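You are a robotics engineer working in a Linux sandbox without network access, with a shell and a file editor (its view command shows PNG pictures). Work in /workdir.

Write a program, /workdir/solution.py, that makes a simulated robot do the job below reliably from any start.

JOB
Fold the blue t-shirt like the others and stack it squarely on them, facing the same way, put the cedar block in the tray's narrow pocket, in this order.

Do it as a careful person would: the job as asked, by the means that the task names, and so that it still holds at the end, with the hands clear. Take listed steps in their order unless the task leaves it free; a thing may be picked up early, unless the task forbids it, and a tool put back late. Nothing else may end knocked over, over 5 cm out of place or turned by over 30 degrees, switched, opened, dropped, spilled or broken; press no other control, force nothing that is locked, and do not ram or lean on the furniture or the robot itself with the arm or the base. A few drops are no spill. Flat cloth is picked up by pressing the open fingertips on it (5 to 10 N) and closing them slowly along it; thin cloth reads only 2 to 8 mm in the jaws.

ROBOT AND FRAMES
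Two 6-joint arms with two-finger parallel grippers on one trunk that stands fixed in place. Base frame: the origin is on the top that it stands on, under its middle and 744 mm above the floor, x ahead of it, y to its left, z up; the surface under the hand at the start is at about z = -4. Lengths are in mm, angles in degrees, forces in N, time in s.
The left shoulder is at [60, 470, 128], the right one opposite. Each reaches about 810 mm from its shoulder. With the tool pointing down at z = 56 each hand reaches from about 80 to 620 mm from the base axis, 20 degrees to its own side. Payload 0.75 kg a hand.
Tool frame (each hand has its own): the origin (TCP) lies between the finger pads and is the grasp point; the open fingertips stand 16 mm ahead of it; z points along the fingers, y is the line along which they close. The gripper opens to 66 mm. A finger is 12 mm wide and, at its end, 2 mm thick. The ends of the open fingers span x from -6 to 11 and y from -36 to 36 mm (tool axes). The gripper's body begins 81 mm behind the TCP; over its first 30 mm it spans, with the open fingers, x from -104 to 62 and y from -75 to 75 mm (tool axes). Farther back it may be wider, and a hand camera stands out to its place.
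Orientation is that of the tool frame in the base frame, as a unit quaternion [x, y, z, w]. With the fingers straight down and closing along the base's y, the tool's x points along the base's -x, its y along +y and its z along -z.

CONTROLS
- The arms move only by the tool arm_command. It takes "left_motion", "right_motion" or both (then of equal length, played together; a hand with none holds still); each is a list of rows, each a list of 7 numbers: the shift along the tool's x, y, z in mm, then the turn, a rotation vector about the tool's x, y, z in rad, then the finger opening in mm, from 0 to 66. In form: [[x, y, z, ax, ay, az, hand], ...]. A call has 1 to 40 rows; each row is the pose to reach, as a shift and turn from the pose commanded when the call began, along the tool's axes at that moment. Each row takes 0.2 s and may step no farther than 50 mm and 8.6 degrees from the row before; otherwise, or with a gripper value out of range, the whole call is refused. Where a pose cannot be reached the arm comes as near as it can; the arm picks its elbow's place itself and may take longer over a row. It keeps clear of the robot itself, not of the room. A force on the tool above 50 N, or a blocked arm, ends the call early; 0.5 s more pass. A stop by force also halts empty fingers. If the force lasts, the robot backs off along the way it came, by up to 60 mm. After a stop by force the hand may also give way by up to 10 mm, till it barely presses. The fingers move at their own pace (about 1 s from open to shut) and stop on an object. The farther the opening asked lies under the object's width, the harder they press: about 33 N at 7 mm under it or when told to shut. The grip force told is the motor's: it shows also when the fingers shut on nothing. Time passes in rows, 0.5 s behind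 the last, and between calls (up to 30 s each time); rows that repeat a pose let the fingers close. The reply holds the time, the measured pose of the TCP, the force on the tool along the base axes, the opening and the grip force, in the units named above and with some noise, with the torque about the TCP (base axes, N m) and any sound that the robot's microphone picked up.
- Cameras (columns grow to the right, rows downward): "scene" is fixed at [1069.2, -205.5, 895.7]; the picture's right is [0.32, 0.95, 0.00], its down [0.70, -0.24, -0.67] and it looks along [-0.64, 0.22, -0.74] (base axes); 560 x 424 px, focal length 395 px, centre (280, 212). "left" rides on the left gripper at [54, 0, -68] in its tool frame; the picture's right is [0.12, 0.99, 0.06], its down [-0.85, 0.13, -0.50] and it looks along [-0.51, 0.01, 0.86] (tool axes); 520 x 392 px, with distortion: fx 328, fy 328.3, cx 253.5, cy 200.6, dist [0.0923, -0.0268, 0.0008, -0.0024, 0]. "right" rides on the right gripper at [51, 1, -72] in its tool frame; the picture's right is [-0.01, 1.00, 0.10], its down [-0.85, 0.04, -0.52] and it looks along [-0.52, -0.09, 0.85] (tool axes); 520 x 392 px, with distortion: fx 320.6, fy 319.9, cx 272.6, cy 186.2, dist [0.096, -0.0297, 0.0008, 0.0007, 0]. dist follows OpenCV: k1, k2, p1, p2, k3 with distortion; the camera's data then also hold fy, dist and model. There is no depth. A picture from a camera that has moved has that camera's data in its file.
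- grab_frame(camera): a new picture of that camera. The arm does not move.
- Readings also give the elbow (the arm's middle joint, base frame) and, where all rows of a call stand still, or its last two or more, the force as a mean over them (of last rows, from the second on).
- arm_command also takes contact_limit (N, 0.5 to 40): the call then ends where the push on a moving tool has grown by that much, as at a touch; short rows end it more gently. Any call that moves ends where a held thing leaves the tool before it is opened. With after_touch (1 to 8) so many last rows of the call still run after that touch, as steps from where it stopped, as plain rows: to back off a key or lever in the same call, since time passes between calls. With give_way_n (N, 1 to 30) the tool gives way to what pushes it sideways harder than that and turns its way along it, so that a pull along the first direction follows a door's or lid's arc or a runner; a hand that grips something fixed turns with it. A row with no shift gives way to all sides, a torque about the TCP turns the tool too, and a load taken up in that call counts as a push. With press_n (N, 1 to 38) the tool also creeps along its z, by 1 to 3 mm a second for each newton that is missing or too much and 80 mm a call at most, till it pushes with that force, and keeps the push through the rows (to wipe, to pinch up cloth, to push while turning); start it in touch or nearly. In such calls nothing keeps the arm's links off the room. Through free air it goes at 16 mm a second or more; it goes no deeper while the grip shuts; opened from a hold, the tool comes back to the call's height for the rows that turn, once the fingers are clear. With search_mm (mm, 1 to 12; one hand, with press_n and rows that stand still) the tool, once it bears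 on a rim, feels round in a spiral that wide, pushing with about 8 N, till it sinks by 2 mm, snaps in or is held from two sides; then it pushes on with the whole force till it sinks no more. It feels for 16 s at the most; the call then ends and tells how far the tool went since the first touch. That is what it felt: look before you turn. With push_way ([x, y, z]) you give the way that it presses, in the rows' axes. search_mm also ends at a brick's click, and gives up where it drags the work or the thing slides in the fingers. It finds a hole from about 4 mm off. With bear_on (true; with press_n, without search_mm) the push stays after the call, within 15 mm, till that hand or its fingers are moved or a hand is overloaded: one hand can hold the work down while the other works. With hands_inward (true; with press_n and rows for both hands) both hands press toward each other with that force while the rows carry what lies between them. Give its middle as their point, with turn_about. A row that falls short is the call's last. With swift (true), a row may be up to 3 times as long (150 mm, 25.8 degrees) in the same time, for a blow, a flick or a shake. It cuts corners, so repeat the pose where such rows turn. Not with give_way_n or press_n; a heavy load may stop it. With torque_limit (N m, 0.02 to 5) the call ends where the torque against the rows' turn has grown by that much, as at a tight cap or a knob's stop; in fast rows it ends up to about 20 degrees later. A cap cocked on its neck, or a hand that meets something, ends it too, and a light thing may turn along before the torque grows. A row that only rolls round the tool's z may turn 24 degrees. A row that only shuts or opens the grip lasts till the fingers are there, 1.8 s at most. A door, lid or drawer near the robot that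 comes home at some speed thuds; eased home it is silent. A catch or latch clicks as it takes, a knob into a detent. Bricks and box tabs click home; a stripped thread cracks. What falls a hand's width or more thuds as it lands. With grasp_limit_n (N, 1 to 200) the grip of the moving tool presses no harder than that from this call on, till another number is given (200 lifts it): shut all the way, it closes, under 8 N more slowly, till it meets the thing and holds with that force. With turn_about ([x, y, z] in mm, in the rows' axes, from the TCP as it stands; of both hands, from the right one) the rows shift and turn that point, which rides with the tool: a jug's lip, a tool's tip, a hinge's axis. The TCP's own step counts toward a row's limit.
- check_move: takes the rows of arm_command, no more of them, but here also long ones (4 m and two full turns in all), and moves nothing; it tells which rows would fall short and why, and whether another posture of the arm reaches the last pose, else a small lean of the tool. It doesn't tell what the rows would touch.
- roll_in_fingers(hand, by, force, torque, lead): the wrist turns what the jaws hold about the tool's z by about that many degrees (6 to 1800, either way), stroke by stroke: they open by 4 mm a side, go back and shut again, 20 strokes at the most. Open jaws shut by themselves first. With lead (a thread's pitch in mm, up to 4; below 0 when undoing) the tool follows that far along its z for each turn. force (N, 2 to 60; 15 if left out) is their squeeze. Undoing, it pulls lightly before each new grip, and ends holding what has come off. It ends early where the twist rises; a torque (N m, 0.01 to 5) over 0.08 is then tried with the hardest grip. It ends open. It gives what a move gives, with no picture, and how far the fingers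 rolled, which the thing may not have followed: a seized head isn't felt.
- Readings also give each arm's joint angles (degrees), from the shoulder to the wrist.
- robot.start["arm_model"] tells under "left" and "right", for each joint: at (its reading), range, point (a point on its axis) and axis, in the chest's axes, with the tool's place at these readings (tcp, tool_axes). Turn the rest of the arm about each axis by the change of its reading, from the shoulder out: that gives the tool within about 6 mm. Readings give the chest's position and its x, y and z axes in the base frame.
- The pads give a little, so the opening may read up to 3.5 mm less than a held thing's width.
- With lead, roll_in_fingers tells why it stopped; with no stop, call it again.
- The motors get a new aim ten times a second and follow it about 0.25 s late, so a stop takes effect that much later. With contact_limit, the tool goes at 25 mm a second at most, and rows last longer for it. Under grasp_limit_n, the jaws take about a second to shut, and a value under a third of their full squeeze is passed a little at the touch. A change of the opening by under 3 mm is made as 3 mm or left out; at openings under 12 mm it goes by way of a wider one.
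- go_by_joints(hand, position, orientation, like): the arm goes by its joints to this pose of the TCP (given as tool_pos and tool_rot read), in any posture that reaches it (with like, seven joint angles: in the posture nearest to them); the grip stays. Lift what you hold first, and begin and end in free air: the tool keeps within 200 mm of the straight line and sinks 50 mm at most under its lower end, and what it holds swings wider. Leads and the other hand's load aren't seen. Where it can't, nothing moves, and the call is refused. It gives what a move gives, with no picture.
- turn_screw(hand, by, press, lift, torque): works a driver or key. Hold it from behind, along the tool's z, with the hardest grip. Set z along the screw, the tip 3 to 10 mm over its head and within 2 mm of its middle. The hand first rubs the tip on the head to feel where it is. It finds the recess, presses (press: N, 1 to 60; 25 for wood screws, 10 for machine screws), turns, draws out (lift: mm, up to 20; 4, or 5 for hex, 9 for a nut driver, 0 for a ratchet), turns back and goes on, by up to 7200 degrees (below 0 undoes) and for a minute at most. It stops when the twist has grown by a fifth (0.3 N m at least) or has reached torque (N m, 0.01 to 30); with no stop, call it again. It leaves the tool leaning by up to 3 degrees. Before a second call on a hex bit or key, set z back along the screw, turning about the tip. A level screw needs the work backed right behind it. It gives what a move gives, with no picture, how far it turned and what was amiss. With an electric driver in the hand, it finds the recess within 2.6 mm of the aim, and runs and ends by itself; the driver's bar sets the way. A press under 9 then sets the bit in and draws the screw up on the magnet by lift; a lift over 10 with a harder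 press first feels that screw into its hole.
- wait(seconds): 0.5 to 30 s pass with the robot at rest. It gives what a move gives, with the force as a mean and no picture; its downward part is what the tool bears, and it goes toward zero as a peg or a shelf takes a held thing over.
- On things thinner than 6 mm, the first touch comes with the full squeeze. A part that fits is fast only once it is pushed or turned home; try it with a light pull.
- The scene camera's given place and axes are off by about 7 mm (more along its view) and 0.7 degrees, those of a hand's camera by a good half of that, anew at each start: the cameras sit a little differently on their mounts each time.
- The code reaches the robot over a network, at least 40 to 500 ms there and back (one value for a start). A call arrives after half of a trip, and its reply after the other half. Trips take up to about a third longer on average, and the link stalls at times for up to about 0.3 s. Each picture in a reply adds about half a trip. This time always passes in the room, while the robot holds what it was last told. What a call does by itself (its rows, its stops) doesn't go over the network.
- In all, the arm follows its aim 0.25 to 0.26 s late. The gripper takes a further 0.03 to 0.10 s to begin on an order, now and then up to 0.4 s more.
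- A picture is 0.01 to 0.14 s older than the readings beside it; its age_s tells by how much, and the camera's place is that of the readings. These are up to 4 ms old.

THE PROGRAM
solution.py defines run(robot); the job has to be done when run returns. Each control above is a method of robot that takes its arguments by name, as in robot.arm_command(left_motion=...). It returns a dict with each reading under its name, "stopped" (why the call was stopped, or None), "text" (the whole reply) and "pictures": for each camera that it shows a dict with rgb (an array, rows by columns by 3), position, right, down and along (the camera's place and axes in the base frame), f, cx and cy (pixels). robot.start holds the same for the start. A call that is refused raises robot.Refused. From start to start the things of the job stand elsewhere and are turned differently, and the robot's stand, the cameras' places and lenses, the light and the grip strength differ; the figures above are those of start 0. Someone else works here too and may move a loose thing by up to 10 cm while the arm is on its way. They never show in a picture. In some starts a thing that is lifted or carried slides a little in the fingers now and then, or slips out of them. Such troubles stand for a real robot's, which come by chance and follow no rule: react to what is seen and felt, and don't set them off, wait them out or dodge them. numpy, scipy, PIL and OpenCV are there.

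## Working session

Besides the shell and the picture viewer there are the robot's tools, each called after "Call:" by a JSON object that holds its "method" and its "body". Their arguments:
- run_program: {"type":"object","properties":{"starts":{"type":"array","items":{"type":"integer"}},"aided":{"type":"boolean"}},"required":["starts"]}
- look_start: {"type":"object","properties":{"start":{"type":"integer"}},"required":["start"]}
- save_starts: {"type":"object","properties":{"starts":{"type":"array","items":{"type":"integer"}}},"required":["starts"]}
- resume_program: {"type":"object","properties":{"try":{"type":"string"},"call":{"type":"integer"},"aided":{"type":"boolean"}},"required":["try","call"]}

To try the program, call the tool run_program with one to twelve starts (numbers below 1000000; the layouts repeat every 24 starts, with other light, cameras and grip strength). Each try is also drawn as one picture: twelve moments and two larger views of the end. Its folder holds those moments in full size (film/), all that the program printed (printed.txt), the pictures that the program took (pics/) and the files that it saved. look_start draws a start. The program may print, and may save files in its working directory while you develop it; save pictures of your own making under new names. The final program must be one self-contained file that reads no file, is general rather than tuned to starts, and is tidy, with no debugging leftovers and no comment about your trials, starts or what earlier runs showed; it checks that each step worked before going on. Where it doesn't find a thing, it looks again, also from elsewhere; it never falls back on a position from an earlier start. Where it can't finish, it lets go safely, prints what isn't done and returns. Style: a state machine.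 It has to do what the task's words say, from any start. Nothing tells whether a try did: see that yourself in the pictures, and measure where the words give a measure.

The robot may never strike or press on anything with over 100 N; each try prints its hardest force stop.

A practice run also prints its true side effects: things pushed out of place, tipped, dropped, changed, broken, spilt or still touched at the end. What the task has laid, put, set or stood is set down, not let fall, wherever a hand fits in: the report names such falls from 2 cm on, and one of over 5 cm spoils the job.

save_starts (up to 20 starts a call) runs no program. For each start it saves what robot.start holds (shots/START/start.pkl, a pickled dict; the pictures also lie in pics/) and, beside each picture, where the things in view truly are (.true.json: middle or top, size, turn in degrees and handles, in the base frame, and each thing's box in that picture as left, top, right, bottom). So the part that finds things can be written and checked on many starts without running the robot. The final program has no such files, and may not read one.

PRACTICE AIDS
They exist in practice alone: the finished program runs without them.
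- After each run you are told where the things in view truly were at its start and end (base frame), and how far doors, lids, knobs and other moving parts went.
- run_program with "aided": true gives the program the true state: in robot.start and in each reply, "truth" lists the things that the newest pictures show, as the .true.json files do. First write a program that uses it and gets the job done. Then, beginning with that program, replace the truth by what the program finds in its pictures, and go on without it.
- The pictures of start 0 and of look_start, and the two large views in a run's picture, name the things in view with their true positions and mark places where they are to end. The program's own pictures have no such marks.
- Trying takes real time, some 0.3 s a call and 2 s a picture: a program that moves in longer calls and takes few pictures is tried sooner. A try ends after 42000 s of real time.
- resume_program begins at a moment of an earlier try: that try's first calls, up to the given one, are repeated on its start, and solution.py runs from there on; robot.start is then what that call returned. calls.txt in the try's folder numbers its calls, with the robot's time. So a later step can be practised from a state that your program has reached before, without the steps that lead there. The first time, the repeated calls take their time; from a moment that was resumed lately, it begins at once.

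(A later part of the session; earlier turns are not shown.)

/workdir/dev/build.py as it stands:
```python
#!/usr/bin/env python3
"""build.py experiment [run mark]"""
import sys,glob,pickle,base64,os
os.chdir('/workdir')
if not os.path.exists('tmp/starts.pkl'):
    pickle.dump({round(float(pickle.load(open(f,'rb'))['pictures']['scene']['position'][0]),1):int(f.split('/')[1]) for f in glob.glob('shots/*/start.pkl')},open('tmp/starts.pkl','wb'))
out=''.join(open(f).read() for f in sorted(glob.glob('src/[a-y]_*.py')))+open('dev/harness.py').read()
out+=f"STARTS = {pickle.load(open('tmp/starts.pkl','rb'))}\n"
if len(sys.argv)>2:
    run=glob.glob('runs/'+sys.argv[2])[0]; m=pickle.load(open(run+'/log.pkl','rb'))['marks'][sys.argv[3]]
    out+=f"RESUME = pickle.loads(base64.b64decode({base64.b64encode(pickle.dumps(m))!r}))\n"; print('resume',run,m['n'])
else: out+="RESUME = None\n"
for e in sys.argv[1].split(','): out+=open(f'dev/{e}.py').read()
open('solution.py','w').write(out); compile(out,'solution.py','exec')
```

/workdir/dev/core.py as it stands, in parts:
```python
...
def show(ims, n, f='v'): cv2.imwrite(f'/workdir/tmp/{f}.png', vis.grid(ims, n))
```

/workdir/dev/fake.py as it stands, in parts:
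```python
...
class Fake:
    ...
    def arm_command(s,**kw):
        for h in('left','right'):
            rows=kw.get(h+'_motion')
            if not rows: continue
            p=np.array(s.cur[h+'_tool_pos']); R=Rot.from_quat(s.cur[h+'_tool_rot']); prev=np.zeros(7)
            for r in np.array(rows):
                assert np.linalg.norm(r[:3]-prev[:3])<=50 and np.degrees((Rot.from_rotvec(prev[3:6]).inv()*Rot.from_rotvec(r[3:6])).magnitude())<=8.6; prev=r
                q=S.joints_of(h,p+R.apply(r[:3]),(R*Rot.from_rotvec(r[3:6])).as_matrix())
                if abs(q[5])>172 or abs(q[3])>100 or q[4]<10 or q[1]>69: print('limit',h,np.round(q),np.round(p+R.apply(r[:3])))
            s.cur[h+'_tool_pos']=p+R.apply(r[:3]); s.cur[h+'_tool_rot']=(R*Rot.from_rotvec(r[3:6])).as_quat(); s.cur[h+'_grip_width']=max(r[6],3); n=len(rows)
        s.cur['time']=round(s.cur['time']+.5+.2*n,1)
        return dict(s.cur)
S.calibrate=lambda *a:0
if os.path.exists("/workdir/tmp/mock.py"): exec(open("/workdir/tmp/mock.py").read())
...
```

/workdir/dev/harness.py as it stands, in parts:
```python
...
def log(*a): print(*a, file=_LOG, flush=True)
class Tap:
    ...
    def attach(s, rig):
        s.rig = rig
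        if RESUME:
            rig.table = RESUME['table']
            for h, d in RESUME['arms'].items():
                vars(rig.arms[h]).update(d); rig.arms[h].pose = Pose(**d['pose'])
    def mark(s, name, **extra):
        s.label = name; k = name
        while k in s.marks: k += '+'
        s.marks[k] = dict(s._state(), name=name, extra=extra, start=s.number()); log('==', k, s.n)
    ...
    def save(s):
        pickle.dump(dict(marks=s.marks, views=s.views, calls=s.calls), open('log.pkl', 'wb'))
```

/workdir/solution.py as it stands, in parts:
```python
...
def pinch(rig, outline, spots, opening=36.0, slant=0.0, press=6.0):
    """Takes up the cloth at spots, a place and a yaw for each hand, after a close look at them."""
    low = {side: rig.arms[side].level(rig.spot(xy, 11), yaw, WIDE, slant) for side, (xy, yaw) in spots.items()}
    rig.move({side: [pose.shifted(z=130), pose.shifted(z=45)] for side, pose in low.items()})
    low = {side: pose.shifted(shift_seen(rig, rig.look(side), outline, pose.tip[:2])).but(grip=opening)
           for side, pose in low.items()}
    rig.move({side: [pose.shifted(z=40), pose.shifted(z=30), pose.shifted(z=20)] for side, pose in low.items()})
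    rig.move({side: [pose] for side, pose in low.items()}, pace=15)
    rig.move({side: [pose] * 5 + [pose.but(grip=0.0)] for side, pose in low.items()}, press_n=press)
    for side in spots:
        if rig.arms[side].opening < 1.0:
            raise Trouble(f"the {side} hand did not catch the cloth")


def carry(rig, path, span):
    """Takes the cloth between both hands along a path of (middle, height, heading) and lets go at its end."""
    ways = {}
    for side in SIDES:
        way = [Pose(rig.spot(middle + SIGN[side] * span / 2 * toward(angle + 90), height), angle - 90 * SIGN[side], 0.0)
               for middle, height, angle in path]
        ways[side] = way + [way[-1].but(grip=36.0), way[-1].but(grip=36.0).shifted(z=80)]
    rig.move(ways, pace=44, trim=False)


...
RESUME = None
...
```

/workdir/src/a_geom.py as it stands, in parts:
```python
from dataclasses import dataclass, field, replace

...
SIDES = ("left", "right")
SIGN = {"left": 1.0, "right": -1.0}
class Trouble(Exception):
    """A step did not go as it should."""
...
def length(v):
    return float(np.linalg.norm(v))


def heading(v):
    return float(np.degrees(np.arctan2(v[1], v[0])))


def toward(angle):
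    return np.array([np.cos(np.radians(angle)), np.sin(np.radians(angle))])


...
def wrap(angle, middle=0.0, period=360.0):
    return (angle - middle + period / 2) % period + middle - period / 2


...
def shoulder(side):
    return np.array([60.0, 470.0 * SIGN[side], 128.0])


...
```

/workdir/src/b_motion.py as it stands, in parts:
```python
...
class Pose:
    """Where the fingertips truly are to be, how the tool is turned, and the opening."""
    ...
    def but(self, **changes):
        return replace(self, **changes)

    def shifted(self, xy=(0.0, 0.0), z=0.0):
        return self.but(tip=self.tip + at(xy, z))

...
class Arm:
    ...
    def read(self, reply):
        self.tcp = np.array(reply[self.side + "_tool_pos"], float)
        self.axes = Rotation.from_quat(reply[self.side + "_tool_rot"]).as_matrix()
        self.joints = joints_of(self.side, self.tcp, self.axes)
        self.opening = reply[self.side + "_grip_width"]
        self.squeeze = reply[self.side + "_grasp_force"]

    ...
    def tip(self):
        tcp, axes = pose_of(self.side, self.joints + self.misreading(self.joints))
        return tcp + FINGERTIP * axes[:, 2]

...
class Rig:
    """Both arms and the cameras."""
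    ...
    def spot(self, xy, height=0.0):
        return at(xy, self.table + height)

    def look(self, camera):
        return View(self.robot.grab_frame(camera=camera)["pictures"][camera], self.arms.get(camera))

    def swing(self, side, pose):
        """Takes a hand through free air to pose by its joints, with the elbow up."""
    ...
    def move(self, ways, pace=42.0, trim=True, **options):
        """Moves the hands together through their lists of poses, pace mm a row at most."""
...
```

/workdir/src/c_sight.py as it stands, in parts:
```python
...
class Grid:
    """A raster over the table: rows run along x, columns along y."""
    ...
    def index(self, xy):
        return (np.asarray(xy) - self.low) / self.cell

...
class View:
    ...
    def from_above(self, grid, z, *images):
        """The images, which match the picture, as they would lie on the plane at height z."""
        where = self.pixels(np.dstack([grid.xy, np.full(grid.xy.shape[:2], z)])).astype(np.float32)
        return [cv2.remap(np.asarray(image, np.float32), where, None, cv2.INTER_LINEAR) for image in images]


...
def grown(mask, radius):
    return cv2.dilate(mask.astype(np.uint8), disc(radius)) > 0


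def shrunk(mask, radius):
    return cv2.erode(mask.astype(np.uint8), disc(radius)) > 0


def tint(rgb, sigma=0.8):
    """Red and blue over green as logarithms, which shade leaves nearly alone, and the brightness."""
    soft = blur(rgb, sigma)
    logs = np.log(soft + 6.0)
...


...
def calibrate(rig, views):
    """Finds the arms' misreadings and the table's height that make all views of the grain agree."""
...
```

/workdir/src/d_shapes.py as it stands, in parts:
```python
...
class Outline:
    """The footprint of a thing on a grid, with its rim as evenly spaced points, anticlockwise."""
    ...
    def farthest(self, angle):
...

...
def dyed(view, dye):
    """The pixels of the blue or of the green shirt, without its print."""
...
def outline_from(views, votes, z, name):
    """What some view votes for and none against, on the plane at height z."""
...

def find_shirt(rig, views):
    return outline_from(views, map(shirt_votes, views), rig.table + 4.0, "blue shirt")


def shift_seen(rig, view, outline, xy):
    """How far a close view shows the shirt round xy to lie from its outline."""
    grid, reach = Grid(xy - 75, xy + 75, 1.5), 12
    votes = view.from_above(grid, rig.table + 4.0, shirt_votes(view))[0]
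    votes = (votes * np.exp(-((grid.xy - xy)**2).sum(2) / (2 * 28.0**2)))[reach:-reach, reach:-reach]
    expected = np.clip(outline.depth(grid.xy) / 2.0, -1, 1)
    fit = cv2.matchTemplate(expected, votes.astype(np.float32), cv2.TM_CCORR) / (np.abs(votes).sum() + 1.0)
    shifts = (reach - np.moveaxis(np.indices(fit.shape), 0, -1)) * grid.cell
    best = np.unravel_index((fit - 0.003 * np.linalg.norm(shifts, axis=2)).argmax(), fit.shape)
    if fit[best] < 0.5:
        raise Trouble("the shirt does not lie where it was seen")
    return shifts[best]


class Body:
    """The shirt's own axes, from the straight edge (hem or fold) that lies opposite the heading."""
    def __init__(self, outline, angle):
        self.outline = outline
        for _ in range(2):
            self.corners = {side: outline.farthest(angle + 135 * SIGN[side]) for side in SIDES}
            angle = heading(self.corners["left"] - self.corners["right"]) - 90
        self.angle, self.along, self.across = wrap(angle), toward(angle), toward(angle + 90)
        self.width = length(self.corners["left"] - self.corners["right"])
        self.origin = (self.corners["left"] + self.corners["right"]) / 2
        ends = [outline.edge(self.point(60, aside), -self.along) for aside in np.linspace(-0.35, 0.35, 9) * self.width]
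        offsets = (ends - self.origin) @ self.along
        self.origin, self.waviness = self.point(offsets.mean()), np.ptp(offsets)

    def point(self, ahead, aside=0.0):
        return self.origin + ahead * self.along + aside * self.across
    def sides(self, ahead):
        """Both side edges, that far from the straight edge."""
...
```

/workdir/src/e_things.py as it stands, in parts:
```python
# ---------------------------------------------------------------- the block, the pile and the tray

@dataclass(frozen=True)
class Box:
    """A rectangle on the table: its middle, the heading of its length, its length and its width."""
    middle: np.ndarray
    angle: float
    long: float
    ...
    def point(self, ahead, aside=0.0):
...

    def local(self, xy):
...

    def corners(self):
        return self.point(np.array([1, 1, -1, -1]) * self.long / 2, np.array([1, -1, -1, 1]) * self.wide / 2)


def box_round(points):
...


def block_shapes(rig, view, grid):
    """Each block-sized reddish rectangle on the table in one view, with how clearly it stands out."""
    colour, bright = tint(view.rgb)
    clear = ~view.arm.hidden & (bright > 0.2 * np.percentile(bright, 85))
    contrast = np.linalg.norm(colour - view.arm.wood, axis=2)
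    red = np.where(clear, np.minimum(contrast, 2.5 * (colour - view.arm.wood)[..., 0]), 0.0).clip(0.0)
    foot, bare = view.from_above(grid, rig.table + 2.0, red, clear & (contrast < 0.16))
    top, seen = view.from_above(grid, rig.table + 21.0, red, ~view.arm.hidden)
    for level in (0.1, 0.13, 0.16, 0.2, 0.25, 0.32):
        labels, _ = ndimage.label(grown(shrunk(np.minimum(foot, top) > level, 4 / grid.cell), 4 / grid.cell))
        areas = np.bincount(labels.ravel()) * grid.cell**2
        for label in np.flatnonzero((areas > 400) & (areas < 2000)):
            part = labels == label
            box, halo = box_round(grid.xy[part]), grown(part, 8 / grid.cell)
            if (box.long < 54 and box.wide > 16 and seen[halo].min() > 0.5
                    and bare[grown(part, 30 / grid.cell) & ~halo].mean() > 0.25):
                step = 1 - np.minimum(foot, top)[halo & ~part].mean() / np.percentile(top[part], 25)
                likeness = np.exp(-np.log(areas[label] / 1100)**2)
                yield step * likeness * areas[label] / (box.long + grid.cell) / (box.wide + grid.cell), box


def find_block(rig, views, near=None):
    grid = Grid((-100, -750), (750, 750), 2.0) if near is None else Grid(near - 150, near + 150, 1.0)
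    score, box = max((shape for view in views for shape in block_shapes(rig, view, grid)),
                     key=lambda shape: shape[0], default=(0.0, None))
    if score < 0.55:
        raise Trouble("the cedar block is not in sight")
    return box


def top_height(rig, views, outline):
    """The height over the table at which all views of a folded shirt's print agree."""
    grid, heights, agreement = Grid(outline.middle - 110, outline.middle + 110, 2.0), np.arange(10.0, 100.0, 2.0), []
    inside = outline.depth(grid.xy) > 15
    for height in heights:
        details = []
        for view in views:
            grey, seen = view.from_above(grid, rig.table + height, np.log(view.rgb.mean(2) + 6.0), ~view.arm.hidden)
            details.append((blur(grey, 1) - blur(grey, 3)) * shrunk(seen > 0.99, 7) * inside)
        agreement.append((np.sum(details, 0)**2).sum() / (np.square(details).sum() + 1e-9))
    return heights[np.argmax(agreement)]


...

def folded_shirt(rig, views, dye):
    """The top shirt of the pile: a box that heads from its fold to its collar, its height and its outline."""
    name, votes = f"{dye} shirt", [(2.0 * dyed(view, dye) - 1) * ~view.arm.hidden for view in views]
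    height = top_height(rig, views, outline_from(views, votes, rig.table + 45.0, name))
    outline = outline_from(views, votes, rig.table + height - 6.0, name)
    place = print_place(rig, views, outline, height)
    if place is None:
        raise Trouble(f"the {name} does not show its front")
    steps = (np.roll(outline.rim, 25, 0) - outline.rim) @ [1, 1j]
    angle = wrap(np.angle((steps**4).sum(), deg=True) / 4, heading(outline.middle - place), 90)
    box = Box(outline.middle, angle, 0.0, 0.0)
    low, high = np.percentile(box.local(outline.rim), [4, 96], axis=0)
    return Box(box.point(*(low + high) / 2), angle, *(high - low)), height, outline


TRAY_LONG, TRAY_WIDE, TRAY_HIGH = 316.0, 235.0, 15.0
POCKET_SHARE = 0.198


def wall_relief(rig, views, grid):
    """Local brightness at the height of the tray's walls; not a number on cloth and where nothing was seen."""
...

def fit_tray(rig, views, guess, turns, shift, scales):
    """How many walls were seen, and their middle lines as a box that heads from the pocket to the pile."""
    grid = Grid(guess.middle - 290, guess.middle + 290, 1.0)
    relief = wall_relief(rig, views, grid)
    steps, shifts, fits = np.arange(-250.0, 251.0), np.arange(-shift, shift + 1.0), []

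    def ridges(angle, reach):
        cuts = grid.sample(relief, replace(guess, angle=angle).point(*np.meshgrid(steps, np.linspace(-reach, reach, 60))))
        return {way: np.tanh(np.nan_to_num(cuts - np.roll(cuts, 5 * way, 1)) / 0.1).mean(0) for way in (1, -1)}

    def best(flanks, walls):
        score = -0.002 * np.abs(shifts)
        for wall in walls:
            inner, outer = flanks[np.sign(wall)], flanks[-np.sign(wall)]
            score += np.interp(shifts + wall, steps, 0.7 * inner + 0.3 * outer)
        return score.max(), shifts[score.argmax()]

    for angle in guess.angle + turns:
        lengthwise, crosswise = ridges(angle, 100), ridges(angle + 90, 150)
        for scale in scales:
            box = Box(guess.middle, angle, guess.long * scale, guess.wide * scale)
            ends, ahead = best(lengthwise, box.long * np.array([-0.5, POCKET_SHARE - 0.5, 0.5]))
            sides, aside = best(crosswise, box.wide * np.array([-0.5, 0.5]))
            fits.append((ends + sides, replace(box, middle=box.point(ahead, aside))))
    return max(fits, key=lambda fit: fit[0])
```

```bash
cd /workdir && python3 - <<'E'
s=open('src/e_things.py').read()
a=s.index('def block_shapes'); b=s.index('def top_height')
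s=s[:a]+'''def block_shapes(view, grid, z, ground):
    """Each block-sized rectangle at height z that is redder than the ground, with how clearly it stands out."""
    colour, bright = tint(view.rgb)
    clear = ~view.arm.hidden & (bright > 0.2 * np.percentile(bright, 85))
    contrast = np.linalg.norm(colour - ground, axis=2)
    red = (clear * np.minimum(contrast, 2.5 * (colour - ground)[..., 0])).clip(0.0)
    foot, bare = view.from_above(grid, z + 2.0, red, clear & (contrast < 0.16))
    top, seen = view.from_above(grid, z + 21.0, red, ~view.arm.hidden)
    red = np.minimum(foot, top)
    for level in (0.1, 0.13, 0.16, 0.2, 0.25, 0.32):
        labels, _ = ndimage.label(grown(shrunk(red > level, 4 / grid.cell), 4 / grid.cell))
        areas = np.bincount(labels.ravel()) * grid.cell**2
        for label in np.flatnonzero((areas > 400) & (areas < 2000)):
            part = labels == label
            box, halo = box_round(grid.xy[part]), grown(part, 8 / grid.cell)
            if (box.long < 54 and box.wide > 16 and seen[halo].min() > 0.5
                    and bare[grown(part, 30 / grid.cell) & ~halo].mean() > 0.25):
                step = 1 - red[halo & ~part].mean() / np.percentile(top[part], 25)
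                filled = areas[label] / (box.long + grid.cell) / (box.wide + grid.cell)
                yield step * filled * np.exp(-np.log(areas[label] / 1100)**2 / 2), box


def clearest_block(shapes, least):
    score, box = max(shapes, key=lambda shape: shape[0], default=(0.0, None))
    if score < least:
        raise Trouble("the cedar block is not in sight")
    return box


def find_block(rig, views):
    grid = Grid((-100, -750), (750, 750), 2.0)
    return clearest_block((shape for view in views for shape in block_shapes(view, grid, rig.table, view.arm.wood)), 0.6)


def block_near(rig, view, xy):
    return clearest_block(block_shapes(view, Grid(xy - 150, xy + 150, 1.0), rig.table, view.arm.wood), 0.5)


def block_in(rig, view, pocket):
    grid, z = Grid(pocket.middle - 140, pocket.middle + 140, 1.0), rig.table + TRAY_FLOOR
    colour, seen = view.from_above(grid, z, tint(view.rgb)[0], ~view.arm.hidden)
    floor = np.median(colour[pocket.holds(grid.xy) & (seen > 0.99)], axis=0)
    return clearest_block(block_shapes(view, grid, z, floor), 0.3)


def crowding(rig, view, block, angle, size):
    """How much of the fingers' room is taken by other things when they close on the block along angle."""
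    colour = tint(view.rgb)[0] - view.arm.wood
    taken = (np.linalg.norm(colour, axis=2) > 0.2) & (colour[..., 0] < 0.03) & ~view.arm.hidden
    grid = Grid(block.middle - 50, block.middle + 50, 1.0)
    return view.from_above(grid, rig.table + 12.0, taken)[0][Box(block.middle, angle, size + 30, 18).holds(grid.xy)].mean()


'''+s[b:]
s=s.replace('''    def corners(self):''','''    def holds(self, xy, margin=0.0):
        return np.all(np.abs(self.local(xy)) < [self.long / 2 + margin, self.wide / 2 + margin], axis=-1)

    def corners(self):''')
s=s.replace('''TRAY_LONG, TRAY_WIDE, TRAY_HIGH = 316.0, 235.0, 15.0
POCKET_SHARE = 0.198


''','').replace('''the pile and the tray

''','''the pile and the tray

TRAY_LONG, TRAY_WIDE, TRAY_HIGH, TRAY_FLOOR = 316.0, 235.0, 15.0, 5.0
POCKET_SHARE = 0.198


''')
s+='''def find_tray(rig, views, pile):
    guess = Box(pile.point(30), wrap(pile.angle + 180), TRAY_LONG, TRAY_WIDE)
    walls, tray = fit_tray(rig, views, guess, np.arange(-15, 16), 45, np.arange(0.88, 1.12, 0.01))
    if walls < 1.6:
        raise Trouble("the tray's walls are not in sight")
    return tray


def pocket_of(tray):
    wide = POCKET_SHARE * tray.long
    return Box(tray.point((wide - tray.long) / 2), tray.angle + 90, tray.wide, wide)


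'''
s=s.replace('''def folded_shirt(rig, views, dye):''','''def dye_outline(rig, views, dye, height=45.0):
    votes = [(2.0 * dyed(view, dye) - 1) * ~view.arm.hidden for view in views]
    return outline_from(views, votes, rig.table + height, f"{dye} shirt")


def folded_shirt(rig, views, dye):''').replace('''    name, votes = f"{dye} shirt", [(2.0 * dyed(view, dye) - 1) * ~view.arm.hidden for view in views]
    height = top_height(rig, views, outline_from(views, votes, rig.table + 45.0, name))
    outline = outline_from(views, votes, rig.table + height - 6.0, name)
''','''    height = top_height(rig, views, dye_outline(rig, views, dye))
    outline = dye_outline(rig, views, dye, height - 6.0)
''').replace('the {name} does not','the {dye} shirt does not')
open('src/e_things.py','w').write(s)

s=open('src/d_shapes.py').read()
s=s.replace('''np.ptp(offsets)
''','''np.ptp(offsets)
        self.long = ((outline.rim - self.origin) @ self.along).max()
''')
open('src/d_shapes.py','w').write(s)
s=open('src/a_geom.py').read()
s=s.replace('from dataclasses','from collections import Counter\nfrom contextlib import suppress\nfrom dataclasses')
open('src/a_geom.py','w').write(s)
E
cat > src/g_look.py <<'E'
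# ---------------------------------------------------------------- looking

WIDE = 66.0
REST = (330, 440, 260), -20
GAUGE_POSES = [((330, 200, 260), -90), ((220, 80, 150), -120), ((260, -60, 200), -70), ((300, 30, 140), -55, (20, 10)),
               ((400, 20, 140), -30), ((220, 200, 200), -20, (20, -25)), ((330, 60, 250), 20, (-15, 0)),
               ((420, 230, 200), 30, (-25, -25)), ((240, 100, 160), 60, (15, -10)), ((380, 120, 150), 95, (0, -25))]
SEARCH_POSES = [((250, 400, 350), 0), ((300, 200, 340), 90), ((230, 300, 350), -90), ((200, 200, 260), 60),
                ((430, 300, 340), -90), ((430, 400, 350), 0, (15, 0)), ((380, 420, 350), 90)]


def own_side(rig, side, tip, yaw, lean=(0.0, 0.0)):
    """An open hand's pose, given for the left hand and mirrored for the right."""
    mirror = np.array([1.0, SIGN[side]])
    return Pose(rig.spot(mirror * tip[:2], tip[2]), yaw * SIGN[side], WIDE, mirror * lean)


def outward(side, xy):
    return heading(xy - shoulder(side)[:2])


def rest(rig, *sides):
    rig.move({side: [own_side(rig, side, *REST)] for side in sides})


def search(rig, find, *what):
    """Looks over the table from more and more places, till find succeeds."""
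    views = []
    for pose in SEARCH_POSES:
        rig.move({side: [own_side(rig, side, *pose)] for side in SIDES})
        views += [rig.look(side) for side in SIDES]
        with suppress(Trouble):
            return find(rig, views, *what)
    return find(rig, views, *what)


def look_from_both_sides(rig, middle):
    views = []
    for aside in (135, 250):
        rig.move({side: [own_side(rig, side, (0, aside, 290), -90, (0, -3)).shifted(middle)] for side in SIDES})
        views += [rig.look(side) for side in SIDES]
    return views


def look_at(rig, side, middle, height, yaw):
    rig.move({side: [Pose(rig.spot(middle - 0.42 * (height - 60) * toward(yaw), height), yaw, WIDE)]})
    return rig.look(side)


def look_at_tray(rig, middle, angle):
    """Views of a tray that heads along angle, from three sides."""
    yaws = (-80, 0, 90) if angle < 60 else (-45, 20, 90, 140)
    return [look_at(rig, "right", middle, 300, yaw) for yaw in yaws]


E
cat > src/h_hands.py <<'E'
# ---------------------------------------------------------------- handling

BLOCK_HOLD = 8.0
ARM_PLATE = Box(shoulder("right")[:2], 0.0, 210.0, 210.0)


def pinch(rig, outline, spots, opening=36.0, slant=0.0, press=6.0, flat=True):
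    """Takes up the cloth at spots, a place and a yaw for each hand, after a close look at them."""
    low = {side: rig.arms[side].level(rig.spot(xy, 11), yaw, WIDE, slant) for side, (xy, yaw) in spots.items()}
    rig.move({side: [pose.shifted(z=130), pose.shifted(z=45)] for side, pose in low.items()})
    low = {side: pose.shifted(flat * shift_seen(rig, rig.look(side), outline, pose.tip[:2])).but(grip=opening)
           for side, pose in low.items()}
    rig.move({side: [pose.shifted(z=40), pose.shifted(z=30), pose.shifted(z=20)] for side, pose in low.items()})
    rig.move({side: [pose] for side, pose in low.items()}, pace=15)
    rig.move({side: [pose] * 5 + [pose.but(grip=0.0)] for side, pose in low.items()}, press_n=press)
    for side in spots:
        if rig.arms[side].opening < 1.0:
            raise Trouble(f"the {side} hand did not catch the cloth")


def hand_span(rig):
    return length(rig.left.tip - rig.right.tip)


def carry(rig, path, span):
    """Takes the cloth between both hands along a path of (middle, height, heading) and lets go at its end."""
    ways = {}
    for side in SIDES:
        way = [Pose(rig.spot(middle + SIGN[side] * span / 2 * toward(angle + 90), height), angle - 90 * SIGN[side], 0.0)
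               for middle, height, angle in path]
        ways[side] = way + [way[-1].but(grip=36.0), way[-1].but(grip=36.0).shifted(z=80)]
    rig.move(ways, pace=44, trim=False)


def stroke(end, angle, stations):
    """A path for carry through stations of (distance from end along angle, height)."""
    return [(end + ahead * toward(angle), height, angle) for ahead, height in stations]


def take_block(rig, side, near):
    """Grips the block that lies near a place, by its ends where there is room for the fingers."""
    arm = rig.arms[side]
    block = block_near(rig, look_at(rig, side, near, 130, outward(side, near)), near)
    for height in (130, 60):
        view = look_at(rig, side, block.middle, height, arm.pose.yaw)
        block = block_near(rig, view, block.middle)
    grips = [(block.angle, block.long), (block.angle + 90, block.wide)]
    angle, size = min(grips, key=lambda grip: crowding(rig, view, block, *grip) - 0.002 * grip[1])
    low = Pose(rig.spot(block.middle, BLOCK_HOLD), wrap(angle + 90, arm.pose.yaw, 180), min(size + 22, WIDE))
    rig.move({side: [low.shifted(z=52).but(grip=WIDE), low.shifted(z=40).but(grip=WIDE)]})
    shift = block_near(rig, rig.look(side), block.middle).middle - block.middle
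    if length(shift) > 10:
        raise Trouble("the block does not lie where it was seen")
    low = low.shifted(shift)
    rig.move({side: [low.shifted(z=30), low]}, pace=12)
    rig.move({side: [low.but(grip=0.0)]})
    if abs(arm.opening - size) > 9:
        raise Trouble("the block is not in the fingers")


def set_block_down(rig, side, route, yaw, lift, floor=0.0):
    """Carries the block low along a route, sets it down at its end, and gives a view of it."""
    arm = rig.arms[side]
    held, opening = arm.pose, min(arm.opening + 16, WIDE)
    end = Pose(rig.spot(route[-1], floor + BLOCK_HOLD), yaw, 0.0)
    way = [held.but(tip=rig.spot(xy, BLOCK_HOLD + lift)) for xy in [held.tip[:2], *route]]
    rig.move({side: way[:-1] + [way[-1].but(yaw=yaw)]}, pace=30)
    if arm.opening < 15:
        raise Trouble("the block has left the fingers")
    rig.move({side: [arm.pose, end]}, pace=8)
    rig.move({side: [end.but(grip=opening), end.but(grip=opening).shifted(z=50)]}, pace=25)
    return look_at(rig, side, route[-1], 120, yaw)


def tray_path(tray, goal):
    """The tray's places on its way to goal, bowed forward as far as it takes to pass the arm's base."""
    for bow in range(0, 130, 10):
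        path = [replace(tray, middle=tray.middle + part * (goal.middle - tray.middle) + [bow * np.sin(np.pi * part), 0],
                        angle=tray.angle + min(1.15 * part, 1.0) * (goal.angle - tray.angle))
                for part in np.linspace(0.05, 1.0, 20)]
        rims = [np.linspace(box.corners(), np.roll(box.corners(), 1, 0)) for box in path[2:-3]]
        if not ARM_PLATE.holds(np.array(rims), 18).any():
            return path
    return [replace(tray, middle=goal.middle, angle=goal.angle)]


def slide_tray(rig, tray, goal):
    """Takes the tray by the pocket's outer wall and slides it over the table to goal."""
    def hold(box, height, grip):
        return Pose(rig.spot(box.point(-box.long / 2), height), box.angle + twist, grip)

    twist = min((-90, 90), key=lambda twist: max(abs(box.angle + twist - outward("right", box.point(-box.long / 2)))
                                                 for box in (tray, goal)))
    rig.move({"right": [hold(tray, 150, WIDE), hold(tray, 100, WIDE)]})
    walls, tray = fit_tray(rig, [rig.look("right")], tray, np.arange(-3, 4), 16, [1.0])
    if walls < 0.5:
        raise Trouble("the tray does not stand where it was seen")
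    rig.move({"right": [hold(tray, 70, 36.0), hold(tray, 50, 36.0), hold(tray, 30, 36.0)]})
    rig.move({"right": [hold(tray, 7, 36.0), hold(tray, 7, 0.0)]}, pace=15)
    if not 2.0 < rig.right.opening < 10.0:
        raise Trouble("the tray's wall is not in the fingers")
    path = tray_path(tray, goal)
    rig.move({"right": [hold(box, 8, 0.0) for box in path]}, pace=25)
    rig.move({"right": [hold(path[-1], 8, 30.0), hold(path[-1], 120, 30.0)]})


def let_go(rig):
    """Sets down whatever the hands hold, opens them and takes them away."""
    mishaps = Trouble, rig.robot.Refused
    lower = {side: [arm.pose.but(tip=rig.spot(arm.pose.tip[:2], 10))] for side, arm in rig.arms.items()
             if arm.pose.grip < 1.0 < arm.opening and arm.pose.tip[2] > rig.table + 20}
    if lower:
        with suppress(*mishaps):
            rig.move(lower, pace=20, contact_limit=18)
    for side, arm in rig.arms.items():
        pose = arm.pose.but(grip=min(arm.opening + 25, WIDE))
        with suppress(*mishaps):
            rig.move({side: [pose, pose.shifted(z=max(rig.table + 150 - pose.tip[2], 0))]})
    for side in SIDES:
        with suppress(*mishaps):
            rest(rig, side)


E
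cat > src/j_job.py <<'E'
# ---------------------------------------------------------------- the job

WORK_MIDDLE = np.array([335.0, 125.0])
BLOCK_PARK = np.array([135.0, -85.0])
DRAW_END = np.array([340.0, -40.0])
SPREAD_END, SLEEVE_SPAN = np.array([470.0, 150.0]), 440.0
HEM_END, HEM_ANGLE = np.array([140.0, 140.0]), -10.0
FOLD_END, FOLD_ANGLE, FOLD_LINE = np.array([230.0, 210.0]), -45.0, 215.0
TRAY_STAND, TRAY_ANGLE = np.array([330.0, -240.0]), 90.0

SHIRT_GOAL = "the blue shirt is not folded squarely on the pile"
BLOCK_GOAL = "the cedar block is not in the tray's narrow pocket"
TRAY_GOAL = "the tray is not back in its place"


class Job:
    """Each state does one step, checks it, and names the next state."""

    TRIES = {"gauge": 2, "survey": 3, "park_block": 6, "inspect": 20, "draw_out": 4, "spread": 3, "lay_flat": 5,
             "halve": 3, "fetch_tray": 6, "stack": 3, "check_stack": 2, "return_tray": 6, "place_block": 6}

    def __init__(self, robot):
        self.rig = Rig(robot)
        self.undone = {SHIRT_GOAL, BLOCK_GOAL}
        self.shirt = self.block = self.tray = self.home = self.pile = self.pile_height = None
        self.stacked = False

    def run(self):
        state, tries = "gauge", Counter()
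        while state != "done":
            tries[state] += 1
            if tries[state] > self.TRIES[state]:
                state = self.instead_of(state)
                continue
            try:
                state = getattr(self, state)()
            except (Trouble, self.rig.robot.Refused) as trouble:
                print(f"{state}: {trouble}")
                let_go(self.rig)
        print("Not done: " + "; ".join(sorted(self.undone)) if self.undone else "Done.")

    def instead_of(self, state):
        """Where to go on when a state has used up its tries."""
        if state == "return_tray":
            return "place_block" if self.stacked else "done"
        return "return_tray" if TRAY_GOAL in self.undone and state != "place_block" else "done"

    def gauge(self):
        """Learns from the table's grain where the hands truly are and how high the table is."""
        rig, views = self.rig, []
        for side in SIDES:
            rig.swing(side, own_side(rig, side, *REST))
        for side in SIDES:
            for pose in GAUGE_POSES:
                rig.move({side: [own_side(rig, side, *pose)]}, pace=46, trim=False)
                views.append(rig.look(side))
            rest(rig, side)
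        if calibrate(rig, views) > 2.0:
            raise Trouble("the hands' views of the table do not agree")
        return "survey"

    def survey(self):
        self.see_tray()
        return "park_block"

    def see_tray(self):
        """Measures the tray and the pile's top shirt, after a search if they are not where they last were."""
        rig, dye = self.rig, "blue" if self.stacked else "green"
        last, self.tray = self.tray, None
        if last is None:
            last = Box(search(rig, dye_outline, dye).middle - [30, 0], 0.0, TRAY_LONG, TRAY_WIDE)
        rest(rig, "left")
        views = look_at_tray(rig, last.middle, last.angle)
        if self.stacked:
            self.tray = find_tray(rig, views, replace(last, middle=last.point(30), angle=last.angle + 180))
        else:
            self.pile, self.pile_height, _ = folded_shirt(rig, views, dye)
            self.tray = find_tray(rig, views, self.pile)
        return views

    def seek_block(self):
        """Where to look for the block: where it was last set down, or else where a search shows it."""
        last, self.block = self.block, None
        return (last or search(self.rig, find_block)).middle

    def park_block(self):
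        """Takes the block out of the shirt's way, to where the right hand can reach it."""
        rig, near = self.rig, self.seek_block()
        side, other = SIDES if near[1] > -40 else SIDES[::-1]
        rest(rig, other)
        take_block(rig, side, near)
        route = [np.minimum(rig.arms[side].tip[:2], [230, 250]), BLOCK_PARK]
        view = set_block_down(rig, side, route, outward(side, BLOCK_PARK), 17)
        self.block = block_near(rig, view, BLOCK_PARK)
        rest(rig, side)
        return "place_block" if self.stacked else "draw_out"

    def inspect(self):
        """Sees how far the shirt has come and picks the step that it needs."""
        self.shirt = None
        views = look_from_both_sides(self.rig, WORK_MIDDLE)
        try:
            self.shirt = shirt = find_shirt(self.rig, views)
        except Trouble:
            return "draw_out"
        body = Body(shirt, FOLD_ANGLE)
        if abs(body.angle - FOLD_ANGLE) < 15 and 280 < body.width < 350 and body.waviness < 15 and 195 < body.long < 265:
            return "fetch_tray"
        body = Body(shirt, 0.0)
        if abs(body.angle) < 30 and 230 < body.width < 330 and body.waviness < 45 and shirt.area > 75000:
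            chest = length(np.subtract(*body.sides(FOLD_LINE).values()))
            return "halve" if body.long > 380 and 285 < chest < 338 else "lay_flat"
        drawn_out = length(shirt.farthest(-90) - DRAW_END) < 220 and box_round(shirt.points).long > 320
        return "spread" if drawn_out else "draw_out"

    def draw_out(self):
        """Pulls the heap by the sleeve that sticks out to between both hands."""
        rig = self.rig
        last, self.shirt = self.shirt, None
        middle = (last or search(rig, find_shirt)).middle
        rest(rig, "right")
        heap = find_shirt(rig, [look_at(rig, "left", middle, 260, yaw) for yaw in (70, -10, -70)])
        inner = heap.rim[heap.rim[:, 1] < heap.middle[1]]
        sleeve = inner[np.linalg.norm(inner - heap.middle, axis=1).argmax()]
        inward = heap.inward(sleeve)
        pinch(rig, heap, {"left": (sleeve + 12 * inward, heading(-inward) - 25)}, flat=False)
        end = Pose(rig.spot(DRAW_END, 8), -90.0, 0.0)
        rig.move({"left": [rig.left.pose.shifted(z=36), end.shifted(z=28), end, end.but(grip=40.0),
                           end.but(grip=40.0).shifted(z=128)]})
        return "inspect"

    def spread(self):
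        """Lifts the shirt by both sleeves, so that it falls open, and lays it down with the hem toward the robot."""
        shirt = self.shirt
        right = shirt.farthest(heading(DRAW_END - shirt.middle))
        left = shirt.farthest(heading(shirt.middle - right) - 25)
        pinch(self.rig, shirt, {"right": (right + 14 * shirt.inward(right), heading(shirt.inward(right))),
                                "left": (left + 17 * shirt.inward(left), heading(shirt.inward(left)) + 35)})
        stations = [(-90, 190, 0), (-170, 385, 0), (-300, 385, -6), *[(-340, 375, -6)] * 3, (-310, 330, -6),
                    (-160, 170, -6), (-40, 60, -6), (0, 14, -6)]
        carry(self.rig, [(SPREAD_END + [ahead, 0], height, angle) for ahead, height, angle in stations], SLEEVE_SPAN)
        return "inspect"

    def lay_flat(self):
        """Hangs the shirt from the corners of its hem and lays it down at full length."""
        rig, body = self.rig, Body(self.shirt, 0.0)
        pinch(rig, self.shirt, {side: (corner + 10 * body.along - 15 * SIGN[side] * body.across, body.angle - 90 * SIGN[side])
                                for side, corner in body.corners.items()})
        stations = [(120, 170), (250, 430), *[(430, 450)] * 4, (400, 405), (100, 90), (0, 12)]
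        carry(rig, stroke(HEM_END, HEM_ANGLE, stations), hand_span(rig) + 4)
        return "inspect"

    def halve(self):
        """Lifts the shirt across its middle and lays it down with the lower half underneath."""
        rig, body = self.rig, Body(self.shirt, 0.0)
        pinch(rig, self.shirt, {side: (edge - 15 * SIGN[side] * body.across, body.angle - 90 * SIGN[side])
                                for side, edge in body.sides(FOLD_LINE).items()})
        stations = [(300, 270), (300, 265), (300, 260), (300, 260), (275, 235), (60, 45), (0, 12)]
        carry(rig, [(body.point(FOLD_LINE), 270, body.angle), *stroke(FOLD_END, FOLD_ANGLE, stations)], hand_span(rig) + 4)
        return "inspect"

    def move_tray(self, middle, angle, off, askew):
        """Slides the tray to a place, unless it is seen to stand there; tells whether it did."""
        self.see_tray()
        if length(self.tray.middle - middle) < off and abs(self.tray.angle - angle) < askew:
            return False
        self.home = self.home or self.tray
        self.undone.add(TRAY_GOAL)
        goal = replace(self.tray, middle=middle, angle=angle)
        slide_tray(self.rig, self.tray, goal)
        self.tray = goal
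        return True

    def fetch_tray(self):
        """Brings the pile within reach of both hands."""
        return "fetch_tray" if self.move_tray(TRAY_STAND, TRAY_ANGLE, 20, 8) else "stack"

    def stack(self):
        """Hangs the halved shirt along one side fold and lays it on the pile with both sides turned under."""
        rig, pile, slant = self.rig, self.pile, 18.0
        shirt = find_shirt(rig, look_from_both_sides(rig, WORK_MIDDLE))
        body = Body(shirt, FOLD_ANGLE)
        fold = body.point(15, 12 - pile.wide / 2)
        collar = shirt.edge(body.point(100, 3 - pile.wide / 2), body.along) - 26 * body.along
        if not 135 < length(collar - fold) < 210 or abs(body.angle - FOLD_ANGLE) > 20:
            return "inspect"
        angle = heading(collar - fold)
        pinch(rig, shirt, {"left": (fold, angle), "right": (collar, angle + 180)}, 40.0, slant, 8.0)
        half = hand_span(rig) / 2 + 1
        start, end = (fold + collar) / 2, pile.point(17 - pile.long / 2 + half)

        def hands(middle, angle, floor, left, right, lean=0.0, grip=0.0):
            along, across = toward(angle), toward(angle + 90)
            return [Pose(rig.spot(middle - SIGN[side] * half * along + aside * across, floor + height),
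                         angle + 90 - 90 * SIGN[side], grip, lean * across + SIGN[side] * slant * along)
                    for side, (aside, height) in zip(SIDES, (left, right))]

        lift = [((30, 120), (30, 120)), ((60, 360), (60, 360))]
        lay = [((-82, 343), (-76, 348)), ((134, 123), (160, 138)), ((134, 123), (160, 138)), ((18, 103), (19, 118), 5),
               ((-57, 53), (-61, 61), 10), ((-84, 21), (-88, 21), 12), ((-84, 25), (-88, 25), 12, 24.0),
               ((-93, 93), (-94, 93), 10, 24.0)]
        poses = ([hands(start, angle, 0.0, *station) for station in lift]
                 + [hands(end, pile.angle, self.pile_height, *station) for station in lay])
        for part in (poses[:3], poses[3:]):
            rig.move(dict(zip(SIDES, zip(*part))), pace=44, trim=False)
        self.stacked = True
        return "check_stack"

    def check_stack(self):
        top, _, outline = folded_shirt(self.rig, self.see_tray(), "blue")
        edges = np.abs(self.pile.local(top.middle)) + np.abs([top.long - self.pile.long, top.wide - self.pile.wide]) / 2
        if edges.max() > 25 or abs(wrap(top.angle - self.pile.angle)) > 12 or not top.holds(outline.rim, 15).all():
            raise Trouble("the shirt does not lie squarely on the pile")
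        self.undone.discard(SHIRT_GOAL)
        return "return_tray"

    def return_tray(self):
        if self.home and self.move_tray(self.home.middle + [6, 0], self.home.angle, 20, 8):
            return "return_tray"
        self.undone.discard(TRAY_GOAL)
        return "place_block" if self.stacked else "done"

    def place_block(self):
        rig = self.rig
        if self.tray is None or self.block is None:
            self.see_tray()
        pocket, near = pocket_of(self.tray), self.seek_block()
        if near[1] > 40:
            return "park_block"
        rest(rig, "left")
        take_block(rig, "right", near)
        view = set_block_down(rig, "right", [pocket.point(110), pocket.middle], self.tray.angle, 30, TRAY_FLOOR)
        if not pocket.holds(block_in(rig, view, pocket).corners(), 3).all():
            raise Trouble("the block does not lie within the pocket")
        self.undone.discard(BLOCK_GOAL)
        rest(rig, "right")
        return "done"


def run(robot):
    Job(robot).run()
E
cat > dev/probe.py <<'E'
def spy(name, show=lambda r: r):
    f = globals()[name]
    def g(*a, **k):
        try: r = f(*a, **k)
        except Trouble as e: log('    ~', name, 'TROUBLE', e); raise
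        log('    ~', name, show(r)); return r
    globals()[name] = g
Box.__repr__ = lambda b: f'Box({b.middle} {b.angle:.1f}° {b.long:.0f}x{b.wide:.0f})'
def _bodies(o): return int(o.area/100), *[f'[{b.angle:.0f}° w{b.width:.0f} wav{b.waviness:.0f} l{b.long:.0f} chest{length(np.subtract(*b.sides(FOLD_LINE).values())):.0f} {b.origin}]' for b in (Body(o, 0), Body(o, -45))]
for _n in ('calibrate', 'shift_seen', 'find_block', 'block_near', 'block_in', 'fit_tray', 'crowding'): spy(_n)
spy('folded_shirt', lambda r: r[:2]); spy('find_shirt', _bodies)
def _state(name):
    f = getattr(Job, name)
    def g(self):
        T = self.rig.robot
        T.mark(name, **{k: (dict(vars(v)) if isinstance(v, Box) else (v.grid.low, v.grid.cell, np.packbits(v.mask), v.mask.shape) if isinstance(v, Outline) else set(v) if isinstance(v, set) else v) for k, v in vars(self).items() if k != 'rig'})
        try: return f(self)
        except (Trouble, T.Refused) as e: log('!! TROUBLE', name, e); raise
        finally: T.save()
    setattr(Job, name, g)
def run(robot):
    T = Tap(robot); job = Job(T); T.attach(job.rig)
    if RESUME:
        for k, v in RESUME['extra'].items():
            if isinstance(v, dict): v = Box(**v)
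            elif isinstance(v, tuple): v = Outline(Grid(v[0], v[0]+(np.array(v[3])-.5)*v[1], v[1]), np.unpackbits(v[2])[:np.prod(v[3])].reshape(v[3]) > 0)
            setattr(job, k, v)
        Job.gauge = lambda s: RESUME['name']
    for n in Job.TRIES: _state(n)
    try: job.run(); T.mark('end')
    except Exception: log(traceback.format_exc()); print(traceback.format_exc()[-200:])
    finally: T.save()
E
cat > dev/nocloth.py <<'E'
Job.draw_out = lambda s: 'fetch_tray'
Job.stack = lambda s: 'return_tray'
_rt = Job.return_tray
Job.return_tray = lambda s: _rt(s).replace('done', 'place_block')
E
cat > tmp/mock.py <<'E'
A=np.array; W={}
def _T(rig,k): return [t for t in rig.robot.start['truth'] if k in t['name']][0]
def _w(rig):
    if W.get('rig') is not rig:
        t=_T(rig,'bamboo'); b=_T(rig,'cedar'); W.update(rig=rig,tray=S.Box(A(t['centre'][:2]),S.wrap(t['yaw']-90),t['size'][1]-4,t['size'][0]-4),block=S.Box(A(b['centre'][:2]),b['yaw'],8,7),last=None)
    return W
def _find(rig,V):
    g=S.Grid((0,-330),(800,760),1.5); l=[m['name'] for m in rig.robot.marks.values()][:-1]; l=([x for x in l if x in('draw_out','spread','lay_flat','halve')] or [0])[-1]
    c,An,hl,hw={0:(_T(rig,'blue')['centre'][:2],-10,90,90),'draw_out':((380,150),0,60,190),'spread':((320,150),0,150,142),'lay_flat':((350,105),-10,220,148)}.get(l,(A([230,210.])+S.toward(-45)*105,-45,105,148))
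    return S.Outline(g,(abs((g.xy-c)@S.toward(An))<hl)&(abs((g.xy-c)@S.toward(An+90))<hw))
S.find_shirt=_find; S.shift_seen=lambda *a:np.zeros(2); S.crowding=lambda *a:0
S.find_block=S.block_near=S.block_in=lambda rig,*a:_w(rig)['block']
S.fit_tray=lambda rig,*a:(3,_w(rig)['tray'])
def _pile(rig,*a):
    t=_w(rig)['tray']; b=S.Box(t.point(33),S.wrap(t.angle+180),213,181); import types; return b,40.,types.SimpleNamespace(rim=b.corners())
S.folded_shirt=_pile; S.dye_outline=lambda *a:_pile(*a)[0]
_sl=S.slide_tray
def sl(rig,t,g): _sl(rig,t,g); W['tray']=g; p=S.tray_path(t,g); print('  bow',len(p),round((p[len(p)//2-1].middle-(t.middle+g.middle)/2)[0]),end='')
S.slide_tray=sl
_sb=S.set_block_down
def sb(rig,side,route,*a):
    W['block']=S.replace(W['block'],middle=route[-1]); Fake.least=20
    try: return _sb(rig,side,route,*a)
    finally: Fake.least=3
S.set_block_down=sb; Fake.least=3; S.Tap.save=lambda s:0
E
sed -i 's/max(r\[6\],3)/max(r[6],Fake.least)/' dev/fake.py
python3 dev/build.py probe && python3 dev/fake.py $(seq 0 23) 2>&1 | awk '/^limit/{n++; if(n>2) next} !/^limit/{n=0} 1' | paste -sd' ' | fold -w 220
```

```text
0   bow 20 0  bow 20 0Done. 1   bow 20 30  bow 20 30Done. 2 d(rig, views, *what)   File "<string>", line 16, in <lambda>   File "<string>", line 15, in _pile   File "<string>", line 5, in _w   File "<string>", line 2, in
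 _T IndexError: list index out of range  3   bow 20 0  bow 20 0Done. 4   bow 20 80  bow 20 100Done. 5   bow 20 0  bow 20 0Done. 6   bow 20 0  bow 20 0Done. 7 d(rig, views, *what)   File "<string>", line 16, in <lambda>  
 File "<string>", line 15, in _pile   File "<string>", line 5, in _w   File "<string>", line 2, in _T IndexError: list index out of range  8   bow 20 0  bow 20 10Done. 9   bow 20 30  bow 20 40Done. 10   bow 20 0  bow 20 
0Done. 11 d(rig, views, *what)   File "<string>", line 16, in <lambda>   File "<string>", line 15, in _pile   File "<string>", line 5, in _w   File "<string>", line 2, in _T IndexError: list index out of range  12 d(rig,
 views, *what)   File "<string>", line 16, in <lambda>   File "<string>", line 15, in _pile   File "<string>", line 5, in _w   File "<string>", line 2, in _T IndexError: list index out of range  13   bow 20 0  bow 20 0Do
ne. 14 d(rig, views, *what)   File "<string>", line 16, in <lambda>   File "<string>", line 15, in _pile   File "<string>", line 5, in _w   File "<string>", line 2, in _T IndexError: list index out of range  15 d(rig, vi
ews, *what)   File "<string>", line 16, in <lambda>   File "<string>", line 15, in _pile   File "<string>", line 5, in _w   File "<string>", line 2, in _T IndexError: list index out of range  16   bow 20 20  bow 20 30Don
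e. 17   bow 20 20  bow 20 30Done. 18 d(rig, views, *what)   File "<string>", line 16, in <lambda>   File "<string>", line 15, in _pile   File "<string>", line 5, in _w   File "<string>", line 2, in _T IndexError: list in
dex out of range  19   bow 20 10  bow 20 10Done. 20   bow 20 0  bow 20 0Done. 21 d(rig, views, *what)   File "<string>", line 16, in <lambda>   File "<string>", line 15, in _pile   File "<string>", line 5, in _w   File "
<string>", line 2, in _T IndexError: list index out of range  22   bow 20 0  bow 20 0Done. 23   bow 20 10  bow 20 10Done.
```

```bash
cd /workdir && python3 dev/build.py nocloth,probe
```

```text
(no output)
```

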